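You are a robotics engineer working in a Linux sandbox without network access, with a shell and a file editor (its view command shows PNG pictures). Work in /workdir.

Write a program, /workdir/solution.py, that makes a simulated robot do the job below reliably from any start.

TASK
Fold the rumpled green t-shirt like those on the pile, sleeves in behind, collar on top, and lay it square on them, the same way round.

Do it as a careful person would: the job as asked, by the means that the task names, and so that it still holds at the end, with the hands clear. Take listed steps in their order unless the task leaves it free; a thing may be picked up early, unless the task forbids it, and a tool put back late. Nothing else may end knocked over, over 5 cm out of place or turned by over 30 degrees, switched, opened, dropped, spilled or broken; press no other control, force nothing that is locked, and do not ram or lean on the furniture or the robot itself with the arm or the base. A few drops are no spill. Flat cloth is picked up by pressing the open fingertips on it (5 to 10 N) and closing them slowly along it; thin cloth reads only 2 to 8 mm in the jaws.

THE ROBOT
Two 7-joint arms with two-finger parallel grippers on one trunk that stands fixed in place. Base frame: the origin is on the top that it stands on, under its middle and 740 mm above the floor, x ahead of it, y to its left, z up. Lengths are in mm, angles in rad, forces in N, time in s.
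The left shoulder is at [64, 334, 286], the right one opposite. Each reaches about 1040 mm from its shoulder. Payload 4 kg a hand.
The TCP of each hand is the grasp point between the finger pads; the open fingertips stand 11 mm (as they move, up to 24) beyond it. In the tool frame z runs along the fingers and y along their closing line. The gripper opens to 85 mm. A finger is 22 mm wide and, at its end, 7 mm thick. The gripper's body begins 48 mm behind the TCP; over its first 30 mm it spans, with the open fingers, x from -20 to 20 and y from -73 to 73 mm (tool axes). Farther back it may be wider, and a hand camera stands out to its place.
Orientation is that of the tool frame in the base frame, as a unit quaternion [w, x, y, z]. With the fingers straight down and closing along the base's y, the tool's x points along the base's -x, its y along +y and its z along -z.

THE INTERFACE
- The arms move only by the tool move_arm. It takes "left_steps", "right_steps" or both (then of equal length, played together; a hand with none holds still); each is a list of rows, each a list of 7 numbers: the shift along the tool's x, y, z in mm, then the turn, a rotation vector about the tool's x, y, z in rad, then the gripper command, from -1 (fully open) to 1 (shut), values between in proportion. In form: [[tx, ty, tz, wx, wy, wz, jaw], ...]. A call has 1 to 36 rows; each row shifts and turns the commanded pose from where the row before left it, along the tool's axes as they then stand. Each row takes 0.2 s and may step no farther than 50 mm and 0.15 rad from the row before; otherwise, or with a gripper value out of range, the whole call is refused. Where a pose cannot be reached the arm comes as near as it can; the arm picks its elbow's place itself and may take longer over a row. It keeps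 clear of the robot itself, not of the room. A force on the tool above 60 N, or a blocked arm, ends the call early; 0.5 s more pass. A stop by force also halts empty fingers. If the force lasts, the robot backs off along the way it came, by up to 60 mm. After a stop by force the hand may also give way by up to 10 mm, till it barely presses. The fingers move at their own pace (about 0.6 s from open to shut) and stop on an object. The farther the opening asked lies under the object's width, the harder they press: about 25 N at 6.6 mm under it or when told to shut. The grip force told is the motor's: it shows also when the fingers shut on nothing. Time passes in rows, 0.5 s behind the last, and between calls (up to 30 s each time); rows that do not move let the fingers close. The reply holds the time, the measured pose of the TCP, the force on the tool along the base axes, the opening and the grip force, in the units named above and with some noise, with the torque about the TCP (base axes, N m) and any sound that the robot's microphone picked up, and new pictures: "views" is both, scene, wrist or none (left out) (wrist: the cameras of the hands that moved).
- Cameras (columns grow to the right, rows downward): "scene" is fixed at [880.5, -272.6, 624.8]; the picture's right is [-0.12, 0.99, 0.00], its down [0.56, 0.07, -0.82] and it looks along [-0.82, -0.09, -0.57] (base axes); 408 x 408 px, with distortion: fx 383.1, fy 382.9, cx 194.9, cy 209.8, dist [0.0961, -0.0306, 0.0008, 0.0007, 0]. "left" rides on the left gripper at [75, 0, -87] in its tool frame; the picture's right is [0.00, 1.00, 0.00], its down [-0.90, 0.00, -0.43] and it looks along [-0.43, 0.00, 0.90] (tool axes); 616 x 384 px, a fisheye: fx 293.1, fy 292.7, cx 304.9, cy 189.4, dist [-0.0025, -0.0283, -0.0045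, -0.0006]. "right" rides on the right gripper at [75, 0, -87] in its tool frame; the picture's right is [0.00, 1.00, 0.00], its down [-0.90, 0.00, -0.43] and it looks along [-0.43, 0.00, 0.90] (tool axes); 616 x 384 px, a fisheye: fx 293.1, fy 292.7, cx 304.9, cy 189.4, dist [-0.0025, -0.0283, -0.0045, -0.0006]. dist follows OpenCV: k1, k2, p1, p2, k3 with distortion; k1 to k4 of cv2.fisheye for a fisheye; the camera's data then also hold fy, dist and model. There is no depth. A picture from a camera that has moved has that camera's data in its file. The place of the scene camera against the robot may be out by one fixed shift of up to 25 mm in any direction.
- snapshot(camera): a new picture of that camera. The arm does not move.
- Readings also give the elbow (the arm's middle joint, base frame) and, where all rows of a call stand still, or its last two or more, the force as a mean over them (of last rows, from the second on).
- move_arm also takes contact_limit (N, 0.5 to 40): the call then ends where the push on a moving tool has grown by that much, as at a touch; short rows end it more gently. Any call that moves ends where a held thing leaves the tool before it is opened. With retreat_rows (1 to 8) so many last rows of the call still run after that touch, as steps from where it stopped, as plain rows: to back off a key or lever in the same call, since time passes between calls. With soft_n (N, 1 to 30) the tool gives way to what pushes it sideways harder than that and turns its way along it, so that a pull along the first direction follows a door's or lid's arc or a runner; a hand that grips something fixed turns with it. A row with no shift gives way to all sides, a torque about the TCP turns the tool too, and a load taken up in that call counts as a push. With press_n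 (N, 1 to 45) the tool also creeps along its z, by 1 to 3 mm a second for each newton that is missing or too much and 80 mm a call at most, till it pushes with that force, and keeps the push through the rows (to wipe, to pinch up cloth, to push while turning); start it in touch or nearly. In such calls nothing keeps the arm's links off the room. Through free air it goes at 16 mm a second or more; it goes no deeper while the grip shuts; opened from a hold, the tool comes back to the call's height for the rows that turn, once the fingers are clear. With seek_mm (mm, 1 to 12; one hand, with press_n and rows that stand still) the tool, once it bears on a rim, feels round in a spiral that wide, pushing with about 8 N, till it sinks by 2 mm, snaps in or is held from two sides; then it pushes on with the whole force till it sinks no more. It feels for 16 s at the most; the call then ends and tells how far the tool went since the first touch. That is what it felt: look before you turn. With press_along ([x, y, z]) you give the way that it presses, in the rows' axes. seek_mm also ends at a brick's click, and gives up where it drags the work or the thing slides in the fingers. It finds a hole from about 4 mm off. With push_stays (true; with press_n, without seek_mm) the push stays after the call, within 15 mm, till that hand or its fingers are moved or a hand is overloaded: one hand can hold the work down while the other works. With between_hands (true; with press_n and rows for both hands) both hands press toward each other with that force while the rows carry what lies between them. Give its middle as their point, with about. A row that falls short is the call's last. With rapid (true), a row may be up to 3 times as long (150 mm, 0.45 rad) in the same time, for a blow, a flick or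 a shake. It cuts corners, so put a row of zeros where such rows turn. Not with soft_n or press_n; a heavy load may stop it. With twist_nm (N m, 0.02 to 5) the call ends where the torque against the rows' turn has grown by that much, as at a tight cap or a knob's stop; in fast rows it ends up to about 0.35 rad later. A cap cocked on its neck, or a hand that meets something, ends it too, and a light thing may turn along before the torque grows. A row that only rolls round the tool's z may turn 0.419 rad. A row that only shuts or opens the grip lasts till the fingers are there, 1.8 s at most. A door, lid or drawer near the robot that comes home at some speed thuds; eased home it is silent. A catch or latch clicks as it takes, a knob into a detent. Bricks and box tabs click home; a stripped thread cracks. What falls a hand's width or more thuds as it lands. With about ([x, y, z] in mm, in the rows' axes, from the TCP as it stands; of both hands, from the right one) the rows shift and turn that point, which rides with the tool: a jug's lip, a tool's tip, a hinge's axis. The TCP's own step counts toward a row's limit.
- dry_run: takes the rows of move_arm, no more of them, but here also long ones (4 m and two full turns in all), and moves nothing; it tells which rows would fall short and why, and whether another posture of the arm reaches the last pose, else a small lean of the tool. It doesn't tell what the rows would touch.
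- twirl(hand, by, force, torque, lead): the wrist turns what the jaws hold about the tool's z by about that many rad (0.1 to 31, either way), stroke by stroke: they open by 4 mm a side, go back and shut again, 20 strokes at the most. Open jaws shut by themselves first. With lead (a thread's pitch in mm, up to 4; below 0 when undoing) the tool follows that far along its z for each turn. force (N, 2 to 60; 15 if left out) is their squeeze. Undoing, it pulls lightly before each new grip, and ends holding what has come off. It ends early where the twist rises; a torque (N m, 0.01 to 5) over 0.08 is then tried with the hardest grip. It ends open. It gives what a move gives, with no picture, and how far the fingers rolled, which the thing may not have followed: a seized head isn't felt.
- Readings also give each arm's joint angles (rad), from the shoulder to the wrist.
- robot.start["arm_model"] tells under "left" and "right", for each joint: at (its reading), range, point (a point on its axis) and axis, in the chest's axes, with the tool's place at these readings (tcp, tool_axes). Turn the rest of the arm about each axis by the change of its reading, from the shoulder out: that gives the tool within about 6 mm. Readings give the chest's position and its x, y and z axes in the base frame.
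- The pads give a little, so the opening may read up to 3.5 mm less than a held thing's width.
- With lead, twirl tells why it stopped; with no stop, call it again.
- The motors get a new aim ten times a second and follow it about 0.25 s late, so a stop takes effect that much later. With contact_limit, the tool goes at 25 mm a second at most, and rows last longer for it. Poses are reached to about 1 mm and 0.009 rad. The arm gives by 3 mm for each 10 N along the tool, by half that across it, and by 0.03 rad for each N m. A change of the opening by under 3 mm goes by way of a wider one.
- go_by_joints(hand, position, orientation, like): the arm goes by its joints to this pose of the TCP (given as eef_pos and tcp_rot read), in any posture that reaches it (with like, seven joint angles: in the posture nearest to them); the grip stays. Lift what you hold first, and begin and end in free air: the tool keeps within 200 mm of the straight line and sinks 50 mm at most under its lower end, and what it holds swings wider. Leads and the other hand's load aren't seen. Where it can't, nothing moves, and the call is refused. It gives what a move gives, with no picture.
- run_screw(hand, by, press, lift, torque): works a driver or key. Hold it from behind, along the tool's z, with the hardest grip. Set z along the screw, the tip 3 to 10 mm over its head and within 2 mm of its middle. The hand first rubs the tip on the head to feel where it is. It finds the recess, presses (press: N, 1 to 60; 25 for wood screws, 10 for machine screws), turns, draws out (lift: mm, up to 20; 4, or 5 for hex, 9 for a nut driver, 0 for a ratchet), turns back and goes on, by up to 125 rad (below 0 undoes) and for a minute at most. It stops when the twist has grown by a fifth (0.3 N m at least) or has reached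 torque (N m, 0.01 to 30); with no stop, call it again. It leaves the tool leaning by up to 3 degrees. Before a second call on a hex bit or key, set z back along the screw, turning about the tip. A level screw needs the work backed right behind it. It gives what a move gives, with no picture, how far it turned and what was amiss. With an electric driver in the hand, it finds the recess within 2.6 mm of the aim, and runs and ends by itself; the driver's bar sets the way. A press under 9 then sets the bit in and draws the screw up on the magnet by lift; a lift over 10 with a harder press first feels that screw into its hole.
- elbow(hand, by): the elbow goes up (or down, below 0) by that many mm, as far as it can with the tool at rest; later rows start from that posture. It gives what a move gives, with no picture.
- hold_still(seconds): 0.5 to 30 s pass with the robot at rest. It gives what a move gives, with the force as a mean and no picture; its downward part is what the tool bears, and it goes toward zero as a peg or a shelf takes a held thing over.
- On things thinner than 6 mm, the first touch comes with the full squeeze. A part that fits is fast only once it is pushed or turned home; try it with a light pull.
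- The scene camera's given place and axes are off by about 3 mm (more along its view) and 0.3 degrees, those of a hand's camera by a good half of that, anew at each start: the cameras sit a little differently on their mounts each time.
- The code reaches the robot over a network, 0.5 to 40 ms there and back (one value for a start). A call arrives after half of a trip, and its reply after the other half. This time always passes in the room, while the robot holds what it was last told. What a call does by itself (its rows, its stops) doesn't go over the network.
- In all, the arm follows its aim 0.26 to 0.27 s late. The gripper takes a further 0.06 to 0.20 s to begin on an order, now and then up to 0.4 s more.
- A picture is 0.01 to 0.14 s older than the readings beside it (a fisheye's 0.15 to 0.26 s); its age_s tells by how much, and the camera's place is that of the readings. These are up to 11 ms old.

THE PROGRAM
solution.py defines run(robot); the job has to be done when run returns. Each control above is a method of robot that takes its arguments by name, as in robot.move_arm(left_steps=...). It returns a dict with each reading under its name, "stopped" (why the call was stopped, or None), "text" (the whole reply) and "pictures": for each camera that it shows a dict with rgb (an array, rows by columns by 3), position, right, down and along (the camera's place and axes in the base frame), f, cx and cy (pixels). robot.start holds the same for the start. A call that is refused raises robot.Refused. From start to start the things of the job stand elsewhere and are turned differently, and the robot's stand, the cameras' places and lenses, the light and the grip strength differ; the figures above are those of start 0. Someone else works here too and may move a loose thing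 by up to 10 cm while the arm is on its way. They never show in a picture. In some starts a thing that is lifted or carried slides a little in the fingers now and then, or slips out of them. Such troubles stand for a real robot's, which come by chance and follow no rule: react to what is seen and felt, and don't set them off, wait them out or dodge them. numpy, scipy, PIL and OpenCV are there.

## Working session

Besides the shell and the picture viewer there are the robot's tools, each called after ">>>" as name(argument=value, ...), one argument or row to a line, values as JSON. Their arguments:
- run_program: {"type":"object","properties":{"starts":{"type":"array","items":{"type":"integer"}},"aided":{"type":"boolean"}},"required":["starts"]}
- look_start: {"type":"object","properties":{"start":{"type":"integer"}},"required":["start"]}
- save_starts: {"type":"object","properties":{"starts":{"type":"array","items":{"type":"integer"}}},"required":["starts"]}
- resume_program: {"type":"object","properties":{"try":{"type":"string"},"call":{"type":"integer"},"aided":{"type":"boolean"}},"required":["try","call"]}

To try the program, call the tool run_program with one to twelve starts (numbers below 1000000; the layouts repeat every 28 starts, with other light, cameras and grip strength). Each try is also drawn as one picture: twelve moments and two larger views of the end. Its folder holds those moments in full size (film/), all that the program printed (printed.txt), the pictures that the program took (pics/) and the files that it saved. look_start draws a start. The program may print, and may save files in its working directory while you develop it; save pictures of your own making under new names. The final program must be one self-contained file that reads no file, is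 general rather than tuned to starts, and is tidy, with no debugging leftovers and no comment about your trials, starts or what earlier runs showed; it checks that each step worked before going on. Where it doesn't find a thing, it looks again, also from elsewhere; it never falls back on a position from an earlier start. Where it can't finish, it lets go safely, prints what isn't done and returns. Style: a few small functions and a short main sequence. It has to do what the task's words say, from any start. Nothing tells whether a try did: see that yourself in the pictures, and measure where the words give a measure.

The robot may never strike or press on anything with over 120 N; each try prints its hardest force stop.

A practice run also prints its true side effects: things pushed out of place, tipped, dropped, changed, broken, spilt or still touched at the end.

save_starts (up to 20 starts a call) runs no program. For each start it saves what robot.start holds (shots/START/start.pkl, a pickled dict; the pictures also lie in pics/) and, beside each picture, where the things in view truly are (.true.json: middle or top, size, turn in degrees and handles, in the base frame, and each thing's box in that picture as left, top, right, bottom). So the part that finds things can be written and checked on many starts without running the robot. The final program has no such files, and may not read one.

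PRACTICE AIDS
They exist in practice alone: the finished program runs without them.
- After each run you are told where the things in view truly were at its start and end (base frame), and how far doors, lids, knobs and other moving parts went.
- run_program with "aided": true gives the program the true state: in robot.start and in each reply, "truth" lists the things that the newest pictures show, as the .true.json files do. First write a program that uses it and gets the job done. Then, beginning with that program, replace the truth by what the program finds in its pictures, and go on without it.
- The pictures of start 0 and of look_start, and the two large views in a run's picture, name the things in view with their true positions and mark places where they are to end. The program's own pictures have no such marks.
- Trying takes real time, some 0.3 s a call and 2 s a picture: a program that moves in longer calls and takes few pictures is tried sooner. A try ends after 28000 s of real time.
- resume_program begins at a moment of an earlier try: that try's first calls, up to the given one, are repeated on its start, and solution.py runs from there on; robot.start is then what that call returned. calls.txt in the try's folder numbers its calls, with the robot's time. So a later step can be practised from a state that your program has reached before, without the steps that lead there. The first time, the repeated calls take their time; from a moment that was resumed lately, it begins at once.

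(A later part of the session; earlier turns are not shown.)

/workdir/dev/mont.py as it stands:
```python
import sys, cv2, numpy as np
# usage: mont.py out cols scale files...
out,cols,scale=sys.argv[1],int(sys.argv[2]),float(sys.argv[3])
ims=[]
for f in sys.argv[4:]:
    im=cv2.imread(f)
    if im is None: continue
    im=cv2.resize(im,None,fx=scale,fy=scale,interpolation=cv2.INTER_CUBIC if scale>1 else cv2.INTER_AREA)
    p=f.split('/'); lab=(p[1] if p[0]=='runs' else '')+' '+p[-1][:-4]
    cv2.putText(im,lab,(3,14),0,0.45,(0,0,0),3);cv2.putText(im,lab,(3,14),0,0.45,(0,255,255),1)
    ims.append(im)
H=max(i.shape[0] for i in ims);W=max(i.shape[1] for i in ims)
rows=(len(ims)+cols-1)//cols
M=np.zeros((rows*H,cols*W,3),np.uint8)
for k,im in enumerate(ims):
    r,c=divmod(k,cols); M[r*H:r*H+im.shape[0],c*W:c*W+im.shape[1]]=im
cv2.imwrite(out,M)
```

```bash
cd /workdir; cat dev/refit.py; ls runs
```

```text
# refits the shirt on the looks of earlier runs and draws the chosen step: refit.py run...
import sys,glob,re,os; sys.path.insert(0,'/workdir/dev')
from geo import load
runs=[os.path.abspath(r) for r in sys.argv[1:]]
exec(open('/workdir/dev/main.py').read()+open('/workdir/dev/dbg.py').read())
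def looks(run):
    ns=sorted(os.path.basename(f)[:3] for f in glob.glob(f'{run}/pics/*_left.png'))[1:]
    for n in ns:
        try: p=[load(f'{run}/pics/{n}_{h}') for h in HANDS]
        except Exception: continue
        if all(abs(q['position'][2]-505)<25 and q['position'][0]>500 for q in p): yield n,p
class Done(Exception): pass
class A:
    def width(s,h): return 0
def _pinch(*a,**k): raise Done
def make_room(*a): pass
if __name__=='__main__':
  for run in runs:
    d='/tmp/refit/'+os.path.basename(run); os.system(f'rm -rf {d}; mkdir -p {d}'); os.chdir(d); _D['n']=0
    _D['spy']=A(); _D['spy'].n=0
    L=list(looks(run)); T=Table(L[0][1]); print(run,T.front,T.wall,T.y)
    for n,p in L[1:]:
        look=lambda *a:p; _D['spy'].n=int(n)
        try:
            step,*needs=next_step(A(),T,[],False); step(A(),T,*needs)
        except Done: pass
        except Trouble as e: print(e)
002_start1
004_start0
005_start0
006_start0
006_start28
006_start56
006_start84
007_start1
007_start10
007_start11
007_start12
007_start2
007_start3
007_start4
007_start5
007_start6
007_start7
007_start8
007_start9
008_start13
008_start14
008_start15
008_start16
008_start17
008_start18
008_start19
008_start20
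008_start21
008_start22
008_start23
008_start24
009_start25
009_start26
009_start27
009_start4
010_start0
011_start0
012_start0
013_start0
014_start0
015_start0
016_start0
017_start0
018_start0
019_start0
020_start0
020_start1
020_start2
020_start6
021_start12
021_start13
021_start16
021_start5
022_start13
023_start13
024_start10
024_start14
024_start21
024_start24
024_start25
024_start26
024_start4
024_start5
025_start31
025_start37
025_start40
025_start44
026_start43
026_start48
026_start59
026_start65
027_start37
027_start40
027_start44
027_start59
```

```bash
cd /workdir && python3 dev/mont.py /tmp/m.png 6 0.42 runs/026_start59/v*shirt*.png runs/026_start65/v*shirt*.png; cat runs/026_start59/printed.txt runs/026_start65/printed.txt
```

```text
[4] v01_pile [301.7 372.2] out -25.5 [181.6 217.7] print [318.9 353.7] 3828
[7] v02_shirt0 37k miss 16.8/28/22 ang 264 print 0  -> drag_out r(216,-68) w4.0
[19] v03_shirt0 61k miss 15.6/19/12 ang 133 print 0  -> drag_back r(336,-241) w3.5
[31] v04_shirt0 72k miss 14.6/35/3 ang 15 print 0  -> open_out l(421,92) w2.6 r(306,-313) w5.0
[43] v05_shirt0 54k miss 15.4/39/40 ang 295 print 0  -> drag_out r(277,-209) w5.3
[55] v06_shirt0 54k miss 16.4/30/40 ang 181 print 3264  -> drag_back r(468,-106) w3.6
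[67] v07_shirt0 66k miss 14.9/40/34 ang 96 print 0  -> open_out l(367,58) w4.0 r(319,-308) w3.8
[79] v08_shirt0 83k miss 13.2/37/3 ang 234 print 0  -> drag_out r(233,-289) w3.0
[91] v09_shirt0 60k miss 14.8/21/40 ang 198 print 0  -> drag_back r(435,-230) w2.3
[103] v10_shirt0 51k miss 15.2/14/29 ang 66 print 0  -> open_out l(402,88) w5.0 r(311,-300) w3.1
[115] v11_shirt0 114k miss 11.4/18/7 ang 279 print 0  -> drag_back r(138,153) w3.0
[127] v12_shirt0 56k miss 15.1/40/23 ang 238 print 0  -> open_out l(354,73) w4.4 r(312,-295) w4.2
Not done: the shirt does not lie folded on the pile.
[4] v01_pile [291.3 505.7] out 18.9 [189.8 213. ] print [314.7 511.2] 4060
[7] v02_shirt0 35k miss 16.7/28/21 ang 282 print 0  -> drag_out r(281,-107) w3.6
[19] v03_shirt0 59k miss 15.7/19/27 ang 260 print 0  -> drag_back r(336,-174) w4.0
[31] v04_shirt0 58k miss 14.8/39/40 ang 282 print 0  -> open_out l(356,94) w4.1 r(312,-304) w5.0
[43] v05_shirt0 50k miss 15.5/38/40 ang 298 print 0  -> drag_out r(270,-187) w4.6
[55] v06_shirt0 44k miss 17.5/31/40 ang 160 print 3800  -> drag_back r(378,-45) w4.7
[67] v07_shirt0 64k miss 12.8/17/40 ang 164 print 0  -> open_out l(420,78) w2.7 r(307,-301) w3.9
[79] v08_shirt0 79k miss 13.5/37/3 ang 239 print 0  -> drag_out r(178,-278) w3.3
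[91] v09_shirt0 61k miss 15.7/20/28 ang 269 print 0  -> drag_back r(437,-172) w3.0
[103] v10_shirt0 61k miss 15.2/40/27 ang 51 print 0  -> open_out l(379,101) w2.4 r(315,-292) w4.2
[115] v11_shirt0 110k miss 10.4/4/35 ang 42 print 4096  -> turn_over l(440,-52) w3.9 r(191,-271) w4.3
[127] v12_shirt0 126k miss 11.1/5/21 ang 80 print 0  -> turn_over l(432,88) w3.7 r(368,-227) w3.3
Not done: the shirt does not lie folded on the pile.
```

View /tmp/m.png

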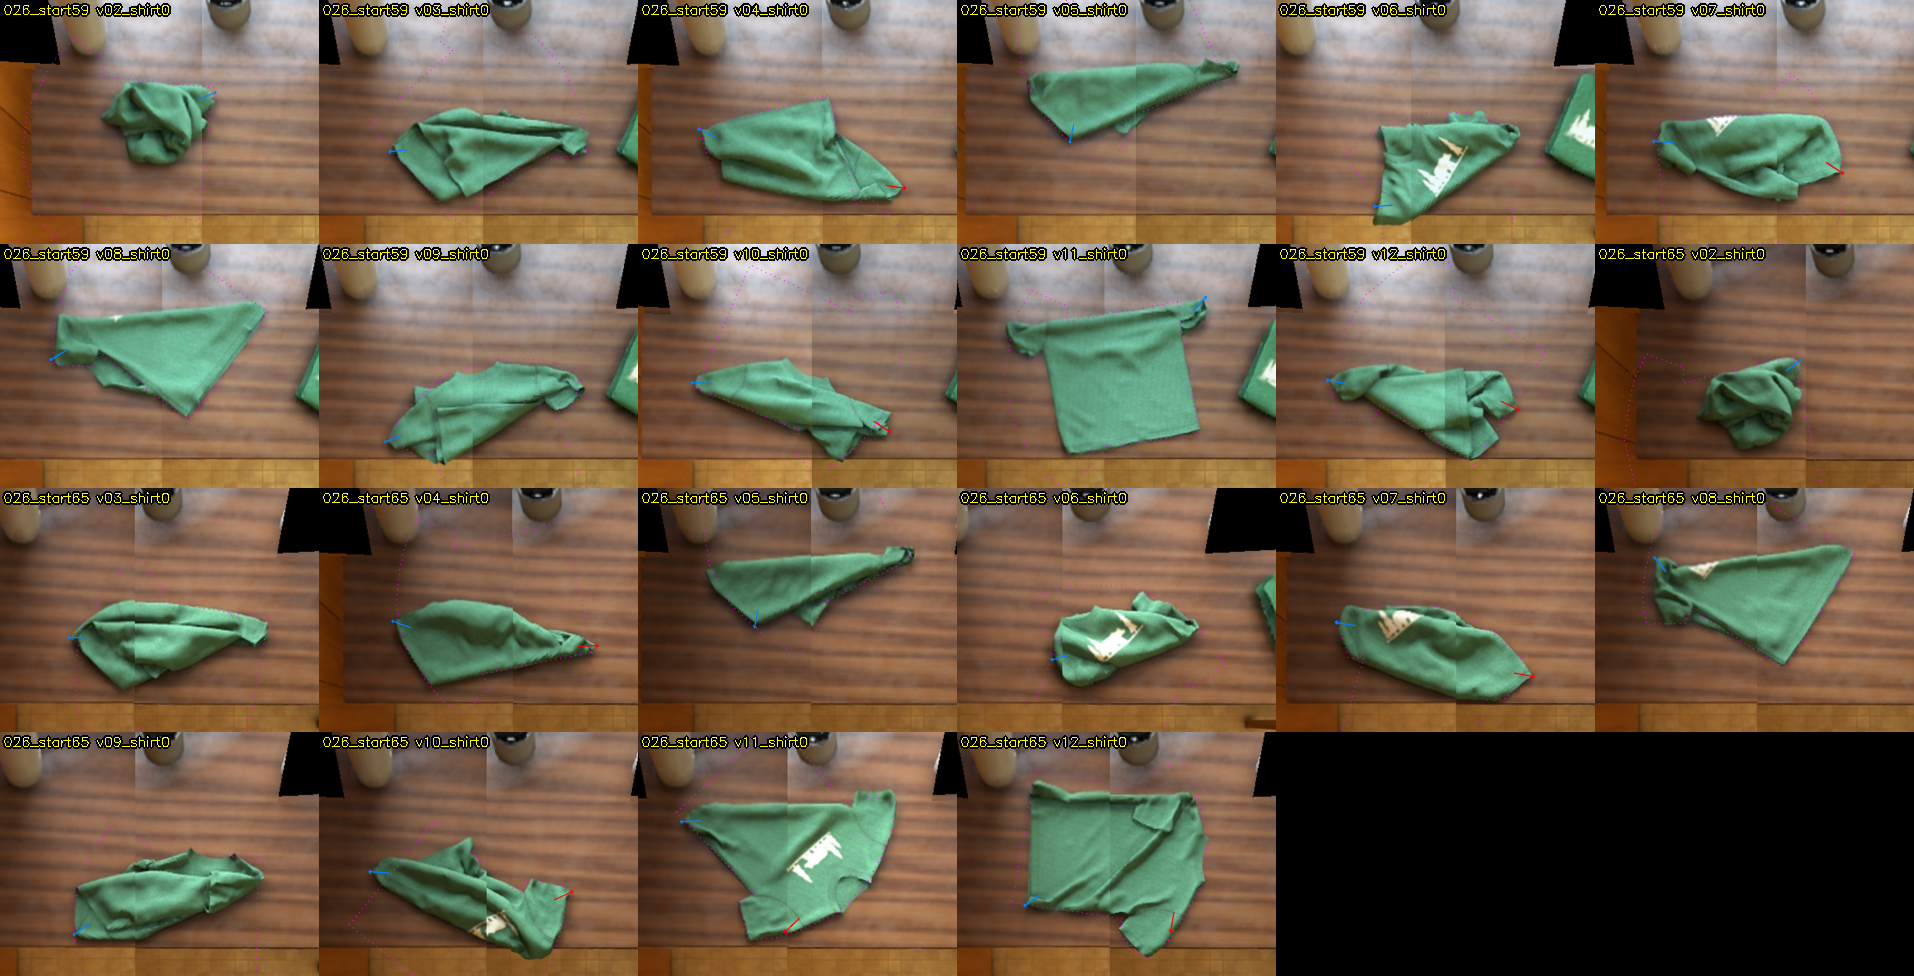

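```bash
cd /workdir && python3 dev/mont.py /tmp/m.png 7 0.36 $(for s in 025_start31 025_start37 025_start40 025_start44 026_start43 026_start48; do ls runs/$s/v*shirt*.png | head -7; done); for s in 025_start31 025_start37 025_start40 025_start44 026_start43 026_start48; do echo $s; grep shirt runs/$s/printed.txt | head -8; done
```

```text
025_start31
[7] v02_shirt0 36k miss 17.0/28/22 ang 266 print 0  -> drag_out r(216,-71) w5.1
[19] v03_shirt0 57k miss 15.3/28/40 ang 186 print 0  -> open_out l(315,160) w5.7 r(346,-229) w3.6
[31] v04_shirt0 110k miss 10.7/3/33 ang 42 print 3748  -> turn_over l(440,-46) w4.8 r(183,-258) w2.4
[43] v05_shirt0 136k miss 7.4/3/15 ang 88 print 0  -> turn_over l(422,128) w3.5 r(398,-203) w2.6
[55] v06_shirt0 130k miss 9.4/3/11 ang 82 print 3788  -> turn_over l(432,78) w3.1 r(373,-258) w2.2
[67] v07_shirt0 132k miss 8.5/3/8 ang 80 print 0  -> turn_over l(430,80) w3.4 r(358,-255) w2.7
[79] v08_shirt0 131k miss 9.2/4/9 ang 83 print 3784  -> turn_over l(418,88) w4.7 r(365,-245) w3.3
[91] v09_shirt0 133k miss 8.2/5/9 ang 82 print 0  -> drag_out r(152,108) w6.4
025_start37
[7] v02_shirt0 35k miss 16.7/28/21 ang 284 print 0  -> drag_out r(281,-107) w5.0
[19] v03_shirt0 61k miss 15.5/27/40 ang 181 print 0  -> open_out l(313,218) w6.2 r(327,-169) w3.6
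[31] v04_shirt0 54k miss 15.1/37/39 ang 295 print 0  -> drag_out r(147,152) w3.9
[43] v05_shirt0 51k miss 15.4/40/39 ang 289 print 0  -> open_out l(316,212) w5.9 r(342,-198) w3.6
[55] v06_shirt0 53k miss 15.4/39/39 ang 291 print 0  -> drag_out r(148,148) w5.3
[67] v07_shirt0 53k miss 15.9/18/14 ang 130 print 0  -> open_out l(310,216) w6.8 r(328,-198) w3.8
[79] v08_shirt0 54k miss 15.6/38/39 ang 295 print 0  -> drag_out r(186,-276) w4.6
[91] v09_shirt0 82k miss 14.4/18/40 ang 201 print 0  -> open_out l(319,208) w3.3 r(404,-202) w2.6
025_start40
[7] v02_shirt0 34k miss 17.0/18/40 ang 1 print 0  -> drag_out r(180,-437) w2.2
[19] v03_shirt0 56k miss 16.0/32/40 ang 191 print 0  -> open_out l(319,-91) w3.2 r(354,-459) w7.4
[31] v04_shirt0 55k miss 15.7/40/32 ang 93 print 252  -> drag_out r(172,-77) w2.8
[43] v05_shirt0 54k miss 15.8/40/35 ang 109 print 0  -> open_out l(304,-86) w2.6 r(394,-460) w6.3
[55] v06_shirt0 56k miss 15.7/24/25 ang 65 print 0  -> drag_out r(151,-91) w2.4
[67] v07_shirt0 62k miss 15.7/40/31 ang 94 print 0  -> open_out l(313,-86) w2.4 r(323,-488) w6.7
[79] v08_shirt0 100k miss 11.1/6/40 ang 38 print 4060  -> turn_over l(416,-328) w3.2 r(198,-504) w5.8
[91] v09_shirt0 123k miss 11.7/6/7 ang 78 print 0  -> turn_over l(434,-152) w3.3 r(363,-479) w3.0
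025_start44
[7] v02_shirt0 36k miss 17.0/40/40 ang 83 print 0  -> drag_out r(159,-438) w15.4
[19] v03_shirt0 56k miss 15.9/32/40 ang 197 print 0  -> open_out l(309,-122) w6.9 r(383,-478) w6.3
[31] v04_shirt0 47k miss 15.6/39/37 ang 293 print 0  -> drag_out r(138,-105) w3.0
[43] v05_shirt0 62k miss 15.5/30/15 ang 50 print 0  -> open_out l(318,-110) w6.3 r(373,-522) w3.8
[55] v06_shirt0 104k miss 11.0/3/34 ang 46 print 3908  -> turn_over l(432,-296) w3.4 r(192,-524) w3.5
[67] v07_shirt0 124k miss 10.5/3/13 ang 82 print 0  -> turn_over l(420,-158) w3.3 r(361,-490) w3.1
[79] v08_shirt0 132k miss 8.8/5/10 ang 85 print 4060  -> turn_over l(426,-164) w5.1 r(384,-502) w3.1
[91] v09_shirt0 130k miss 8.9/3/8 ang 78 print 0  -> turn_over l(430,-172) w3.1 r(348,-505) w3.3
026_start43
[7] v02_shirt0 34k miss 16.8/16/40 ang 92 print 0  -> drag_out r(155,-83) w3.4
[19] v03_shirt0 63k miss 15.5/25/40 ang 191 print 0  -> drag_back r(391,-182) w3.5
[31] v04_shirt0 73k miss 13.4/20/40 ang 169 print 0  -> open_out l(414,148) w3.8 r(318,-256) w6.8
[43] v05_shirt0 91k miss 12.2/6/40 ang 44 print 1212  -> turn_over l(404,-72) w3.7 r(198,-298) w3.7
[55] v06_shirt0 119k miss 12.8/9/7 ang 61 print 0  -> turn_over l(436,36) w6.6 r(261,-249) w3.1
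[67] v07_shirt0 137k miss 6.5/5/5 ang 83 print 4728  -> fold_near_side l(394,118) w6.0 r(353,-243) w5.9
[79] v08_shirt1 114k miss 6.5/9/6 ang 90 print 0  -> fold_far_side l(443,-18) w2.4 r(364,-316) w4.7
[89] v09_shirt2 79k miss 5.4/6/5 ang 90 print 0  -> lay_on_pile[92] v10_pile [301.9 406.3] out 4.2 [179.3 214.3] print [325.  398.9] 4604
026_start48
[7] v02_shirt0 35k miss 17.0/16/40 ang 93 print 0  -> drag_out r(197,-328) w2.4
[19] v03_shirt0 59k miss 15.4/18/27 ang 259 print 0  -> drag_back r(348,-504) w3.2
[31] v04_shirt0 61k miss 14.9/39/39 ang 275 print 0  -> open_out l(387,-210) w3.0 r(298,-607) w2.4
[43] v05_shirt0 97k miss 12.0/3/33 ang 44 print 3816  -> turn_over l(440,-314) w2.5 r(195,-536) w2.9
[55] v06_shirt0 127k miss 10.4/4/14 ang 78 print 0  -> turn_over l(442,-178) w3.1 r(362,-502) w2.8
[67] v07_shirt0 137k miss 7.2/5/6 ang 84 print 3584  -> fold_near_side l(389,-153) w3.5 r(361,-515) w5.3
[79] v08_shirt1 111k miss 5.3/3/4 ang 85 print 0  -> fold_far_side l(445,-231) w3.2 r(358,-534) w3.5
[89] v09_shirt2 75k miss 4.9/4/4 ang 92 print 0  -> lay_on_pile[92] v10_pile [247.1 115.2] out -20.0 [179.9 215.1] print [262.7  97.7] 3820
```

View /tmp/m.png

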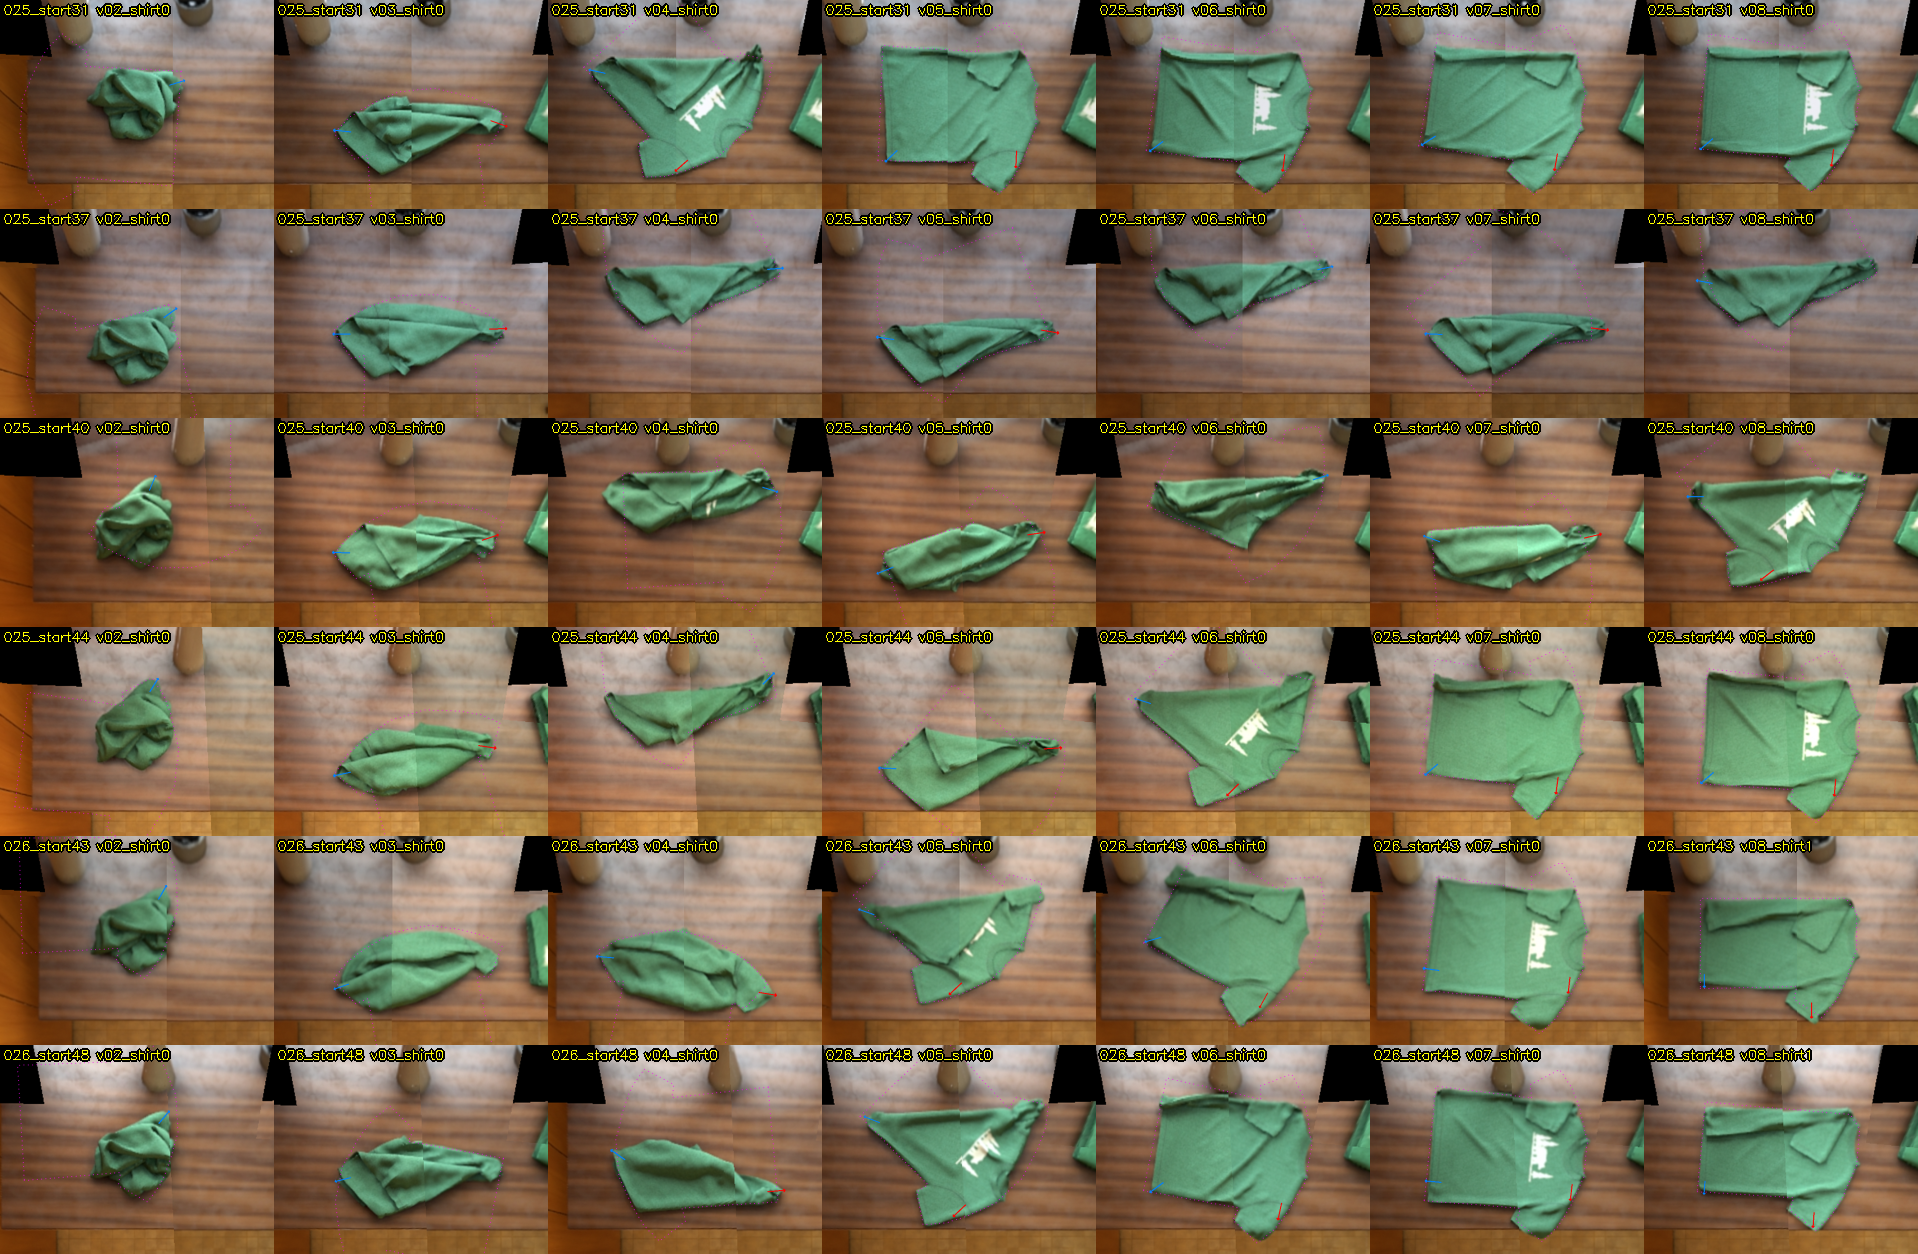

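```bash
cd /workdir && ls runs/026_start48/ runs/026_start48/pics | tail -70 | tr '\n' ' '; python3 dev/mont.py /tmp/m.png 4 0.62 $(ls runs/026_start48/v*.png | tail -4) $(ls runs/026_start43/v*.png | tail -4); tail -5 runs/026_start48/printed.txt
```

```text
126_scene.json 126_scene.png 127_left.json 127_left.png 127_right.json 127_right.png 127_scene.json 127_scene.png 128_left.json 128_left.png 128_right.json 128_right.png 128_scene.json 128_scene.png 129_left.json 129_left.png 129_right.json 129_right.png 129_scene.json 129_scene.png 130_left.json 130_left.png 130_right.json 130_right.png 130_scene.json 130_scene.png 131_left.json 131_left.png 131_right.json 131_right.png 131_scene.json 131_scene.png 132_left.json 132_left.png 132_right.json 132_right.png 132_scene.json 132_scene.png 136_right.json 136_right.png 136_scene.json 136_scene.png 137_right.json 137_right.png 137_scene.json 137_scene.png 138_right.json 138_right.png 138_scene.json 138_scene.png 141_left.json 141_left.png 141_scene.json 141_scene.png 146_left.json 146_left.png 146_right.json 146_right.png 147_left.json 147_left.png 147_right.json 147_right.png 147_scene.json 147_scene.png 148_left.json 148_left.png 148_right.json 148_right.png 148_scene.json 148_scene.png  l(154,-174) w5.0 r(300,-162) w6.7
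[118] v11_pile [244.5 125.7] out 164.9 [184. 245.] print [215.7 123.7] 3880
SQUARE False
Looking again: the shirt does not lie square on the pile
Not done: the shirt does not lie folded on the pile.
```

View /tmp/m.png

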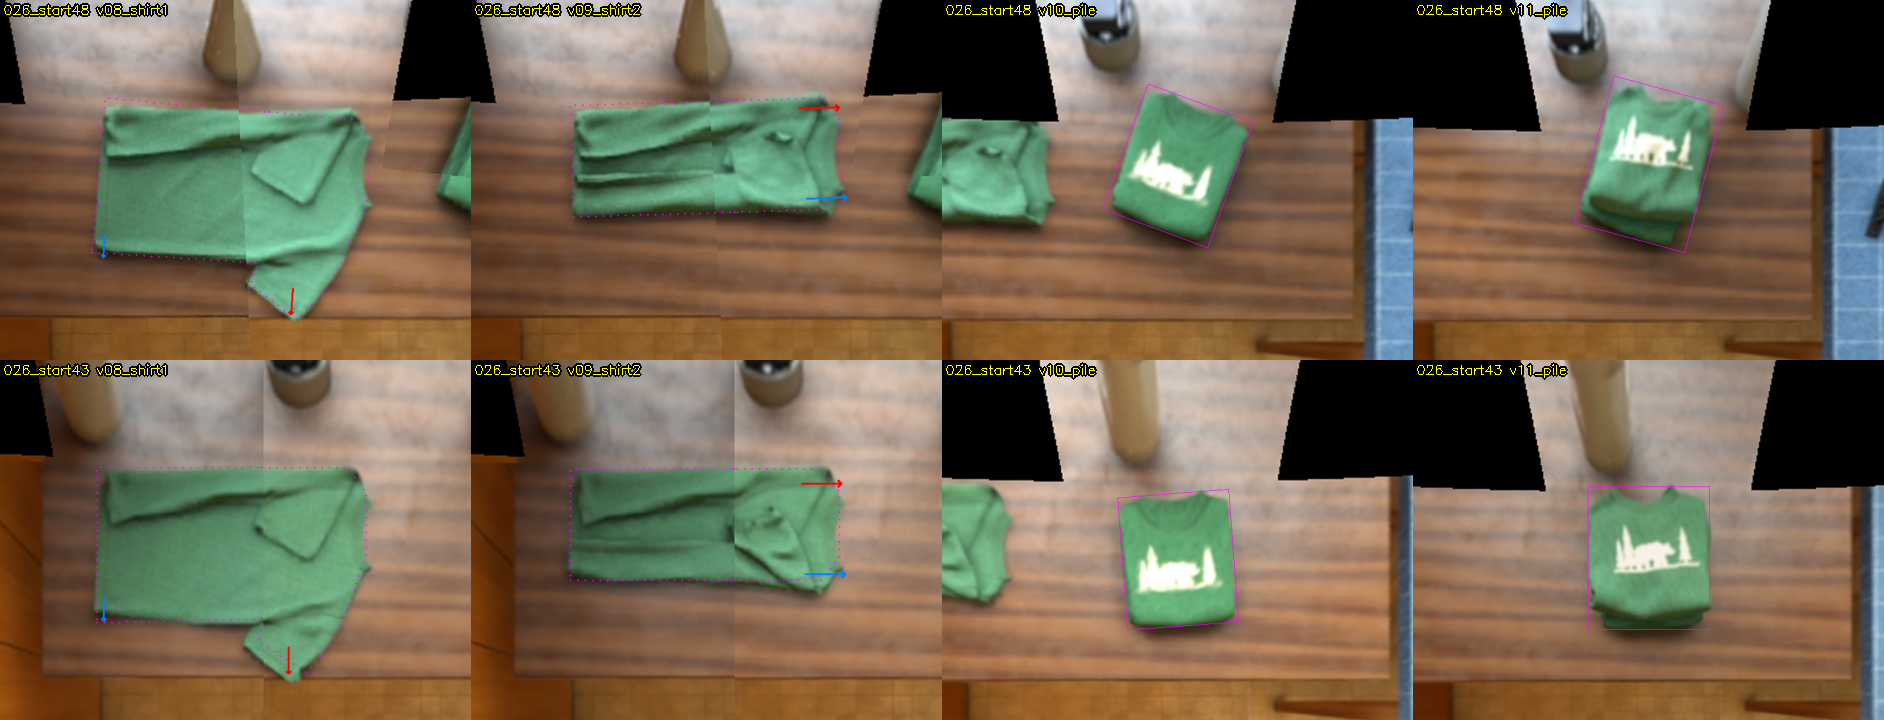

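```bash
cd /workdir && ls runs/026_start43 runs/026_start43/film; ls runs/026_start43/pics/*.png | tail -40 | tr '\n' ' '; tail -32 runs/026_start43/moves.txt | cut -c1-190
```

```text
runs/026_start43:
calls.txt
film
film.png
moves.txt
pics
printed.txt
solution.py
v01_pile.png
v02_shirt0.png
v03_shirt0.png
v04_shirt0.png
v05_shirt0.png
v06_shirt0.png
v07_shirt0.png
v08_shirt1.png
v09_shirt2.png
v10_pile.png
v11_pile.png

runs/026_start43/film:
00_0s.png
01_28s.png
02_71s.png
03_94s.png
04_116s.png
05_171s.png
06_211s.png
07_290s.png
08_302s.png
09_311s.png
10_358s.png
11_359s.png
runs/026_start43/pics/125_left.png runs/026_start43/pics/125_right.png runs/026_start43/pics/125_scene.png runs/026_start43/pics/126_left.png runs/026_start43/pics/126_right.png runs/026_start43/pics/126_scene.png runs/026_start43/pics/127_left.png runs/026_start43/pics/127_right.png runs/026_start43/pics/127_scene.png runs/026_start43/pics/128_left.png runs/026_start43/pics/128_right.png runs/026_start43/pics/128_scene.png runs/026_start43/pics/129_left.png runs/026_start43/pics/129_right.png runs/026_start43/pics/129_scene.png runs/026_start43/pics/130_left.png runs/026_start43/pics/130_right.png runs/026_start43/pics/130_scene.png runs/026_start43/pics/131_left.png runs/026_start43/pics/131_right.png runs/026_start43/pics/131_scene.png runs/026_start43/pics/132_left.png runs/026_start43/pics/132_right.png runs/026_start43/pics/132_scene.png runs/026_start43/pics/136_left.png runs/026_start43/pics/136_scene.png runs/026_start43/pics/141_right.png runs/026_start43/pics/141_scene.png runs/026_start43/pics/142_right.png runs/026_start43/pics/142_scene.png runs/026_start43/pics/143_right.png runs/026_start43/pics/143_scene.png runs/026_start43/pics/146_left.png runs/026_start43/pics/146_right.png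 runs/026_start43/pics/147_left.png runs/026_start43/pics/147_right.png runs/026_start43/pics/147_scene.png runs/026_start43/pics/148_left.png runs/026_start43/pics/148_right.png runs/026_start43/pics/148_scene.png 89 move_ 2 rt4 t274.4  l [443  90 424] w84.8 F[-0.1  0.8  0.1] q[ 0.5  0.4  0.   0.9 -0.1  1.9 -0.5] e[216 248 668] r [ 443 -210  424] w84.8 F[-0.3  0.4  1.1] q[ 0.3  0.3  0.   1.1 -0.   1.8
90 go_by 0 rt3 t277.8  l [443 395 424] w84.8 F[ 0.2 -0.1 -0.2] q[-0.1  0.3  0.   1.2  0.   1.8  0.2] e[169 354 690]
91 go_by 0 rt2 t279.8  r [442   0 424] w84.8 F[ 0.2 -0.4 -0.4] q[ 0.6  0.5 -0.   0.8 -0.1  1.9 -0.7] e[ 233 -202  648]
92 move_ 2 rt3 t280.8  l [443 395 424] w84.8 F[-0.4  0.  -0.4] q[-0.1  0.3  0.   1.2  0.   1.8  0.2] e[170 351 690] r [442  -1 424] w84.8 F[0.2 1.1 1.7] q[ 0.6  0.5 -0.   0.8 -0.1  1.9 -0.7]
93 go_by 0 rt5 t286.1  l [176  83 134] w84.8 F[-0.6 -0.1  0.5] q[ 1.2  0.1 -0.1  2.4  0.2  0.4 -1.4] e[ 86 278 704]
94 go_by 0 rt2 t288.6  r [329  90 133] w84.8 F[ 0.  -0.5  0. ] q[ 1.   0.7 -0.   1.4 -0.   1.2 -1. ] e[224 -95 596]
95 move_ 3 rt6 t289.8  l [180  80  34] w63.5 F[-0.5  0.1  0.6] q[ 1.2  0.5  0.   2.4  0.3  0.2 -1.4] e[135 136 650] r [329  90  36] w63.8 F[ 0.6  0.9 -0.6] q[ 1.   0.9 -0.   1.4 -0.   1.  -1
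96 move_ 13 rt40 t293.0  l [179  50  28] w6.2 F[0.8 1.5 6.4] q[ 1.3  0.5  0.1  2.4  0.2  0.  -1.5] e[119 117 646] r [327  58  29] w4.0 F[0.3 1.  6.8] q[ 0.9  0.8 -0.   1.5 -0.   0.9 -0.9] e[
97 move_ 13 rt61 t296.3  l [284 148 448] w4.5 F[ 0.4 -0.5 -0.3] q[ 1.  -0.2  0.2  1.6  0.1  1.6 -0.4] e[ 32 384 700] r [421  87 446] w3.6 F[-0.8 -0.3 -0.2] q[ 0.8  0.6  0.   0.6 -0.2  1.9 -1
98 move_ 13 rt48 t300.0  l [330 483 459] w4.5 F[-1.1 -0.2 -0.2] q[ 1.5 -0.6  1.1  1.4  0.5  2.   1.3] e[ 46 567 632] r [334 331 460] w3.3 F[ 0.7 -0.3 -1.3] q[ 1.2  0.7  0.2  0.4 -0.2  1.5 -2
99 move_ 8 rt26 t302.2  l [235 475 462] w4.5 F[-0.5 -0.4 -0.2] q[ 1.1 -0.6  0.8  1.5  0.4  2.   1.3] e[-43 555 627] r [244 322 457] w3.3 F[-0.8  2.   0.5] q[ 1.3  0.7  0.2  0.4 -0.2  1.6 -2.
100 move_ 12 rt46 t305.5  l [434 490 256] w4.5 F[-1.1  0.6 -0.1] q[ 1.8 -0.8  1.6  1.7  0.7  1.4  1.2] e[128 616 584] r [443 339 257] w3.3 F[-0.4 -0.2 -0.7] q[ 1.   1.   0.2  0.4 -0.3  1.4 -
101 move_ 10 rt44 t308.3  l [248 475  90] w4.5 F[ 0.7 -1.1  1.2] q[ 1.4 -0.9  1.6  2.4  1.   1.   1. ] e[  7 652 546] r [258 328  89] w3.3 F[ 1.1  0.4 -0.2] q[ 1.3  1.   0.2  0.9 -0.2  1.1 -
102 move_ 2 rt25 t309.8  l [248 476  90] w25.5 F[ 0.9  0.1 -0.7] q[ 1.4 -0.9  1.6  2.4  1.   1.   1. ] e[  7 652 546] r [258 327  89] w26.2 F[ 0.2 -0.6  0.3] q[ 1.3  1.   0.2  0.9 -0.2  1.1 
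103 move_ 2 rt15 t310.8  l [207 472 126] w25.5 F[-1.2  0.9 -0.8] q[ 1.2 -0.9  1.4  2.5  0.9  1.1  1.2] e[-55 622 563] r [218 324 123] w26.2 F[-0.3  0.9  0. ] q[ 1.4  0.9  0.2  1.  -0.2  1.1 
104 move_ 3 rt14 t312.0  l [294 484 191] w25.5 F[ 0.5 -0.3 -0.3] q[ 1.3 -0.8  1.4  2.2  0.7  1.2  1.2] e[  5 621 584] r [307 332 194] w26.2 F[-1.3  0.  -0.4] q[ 1.2  1.   0.2  0.6 -0.2  1.4 
105 go_by 0 rt6 t318.2  r [440   0 424] w26.2 F[-0.3  0.6 -0.5] q[ 0.7  0.5 -0.   0.8  0.   1.8 -0.7] e[ 216 -211  655]
106 go_by 0 rt1 t319.0  r [440   0 424] w26.2 F[0.3 0.9 0. ] q[ 0.7  0.5 -0.   0.8  0.   1.8 -0.7] e[ 216 -207  658]
107 go_by 0 rt6 t324.6  l [281 473 176] w25.5 F[ 0.3  0.  -0.7] q[-0.6  0.1 -0.   2.3 -0.   0.8  2.1] e[ 77 352 708]
108 move_ 6 rt8 t326.9  l [280 476  90] w0.0 F[-0.6 -0.8 -0.4] q[-0.6  0.3 -0.   2.4 -0.1  0.4  2.2] e[159 407 684]
109 move_ 15 rt40 t330.5  l [242 475  72] w81.8 F[0.3 1.  0.5] q[-0.7  0.4 -0.   2.5 -0.   0.4  2.2] e[164 433 682]
110 move_ 2 rt8 t331.5  l [238 472 166] w81.8 F[-0.1  0.3 -0.5] q[-0.8  0.  -0.   2.4 -0.   0.7  2.2] e[ 58 335 706]
111 go_by 0 rt5 t338.6  l [266 696 424] w81.8 F[-0.3  0.9  0.5] q[-1.   0.3  0.1  1.2 -0.   1.7  0. ] e[114 427 695]
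112 go_by 0 rt3 t342.6  r [290 337 176] w26.2 F[ 0.8 -0.2 -0.7] q[ 1.2  1.1 -0.1  0.4  0.1  1.6  0.4] e[185  29 470]
113 move_ 6 rt8 t344.7  r [292 337  88] w0.0 F[-0.5  0.3 -0.8] q[ 1.3  1.2 -0.   0.5  0.1  1.4  0.4] e[189  38 444]
114 move_ 15 rt49 t348.2  r [251 333  66] w82.1 F[-0.2  0.   0.6] q[ 1.3  1.1 -0.   0.7  0.1  1.3  0.3] e[164  38 463]
115 move_ 2 rt14 t349.2  r [252 335 155] w82.1 F[-0.7  0.2 -0.3] q[ 1.3  1.1 -0.   0.5  0.1  1.5  0.3] e[165  27 480]
116 go_by 0 rt6 t352.9  r [442  -1 424] w82.1 F[-0.1  0.9  0. ] q[ 0.7  0.5  0.   0.8 -0.1  1.9 -0.7] e[ 229 -202  650]
117 go_by 0 rt3 t355.7  l [443 405 424] w81.8 F[0.6 0.  0.3] q[-0.2  0.3 -0.   1.2  0.   1.8  0.2] e[172 359 691]
118 move_ 2 rt4 t356.6  l [443 406 424] w85.0 F[-0.2  0.5  1. ] q[-0.2  0.3 -0.   1.2  0.   1.8  0.2] e[172 359 691] r [442  -1 424] w85.2 F[-0.8  0.2  0.7] q[ 0.7  0.5  0.   0.8 -0.1  1.9 -
119 move_ 2 rt5 t358.3  l [443 406 424] w39.9 F[0.2 0.1 0.7] q[-0.2  0.3 -0.   1.2  0.   1.8  0.2] e[172 359 691] r [442  -1 424] w40.6 F[-0.4  0.6  0.6] q[ 0.7  0.5  0.   0.8 -0.1  1.9 -0.7
120 move_ 1 rt4 t359.1  l [443 406 424] w39.9 F[-0.3 -0.3 -0.4] q[-0.2  0.3 -0.   1.2  0.   1.8  0.2] e[172 359 691] r [442  -1 424] w40.6 F[ 0.2  0.8 -0.5] q[ 0.7  0.5  0.   0.8 -0.1  1.9 -
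```

```bash
cd /workdir && P=runs/026_start43/pics; python3 dev/mont.py /tmp/m.png 3 1.0 $P/129_left.png $P/129_right.png $P/130_left.png $P/131_left.png $P/132_left.png $P/132_right.png $P/136_left.png $P/141_right.png $P/143_right.png; python3 -c "
from PIL import Image; im=Image.open('runs/026_start43/film.png'); print(im.size)"
```

```text
(1280, 1000)
```

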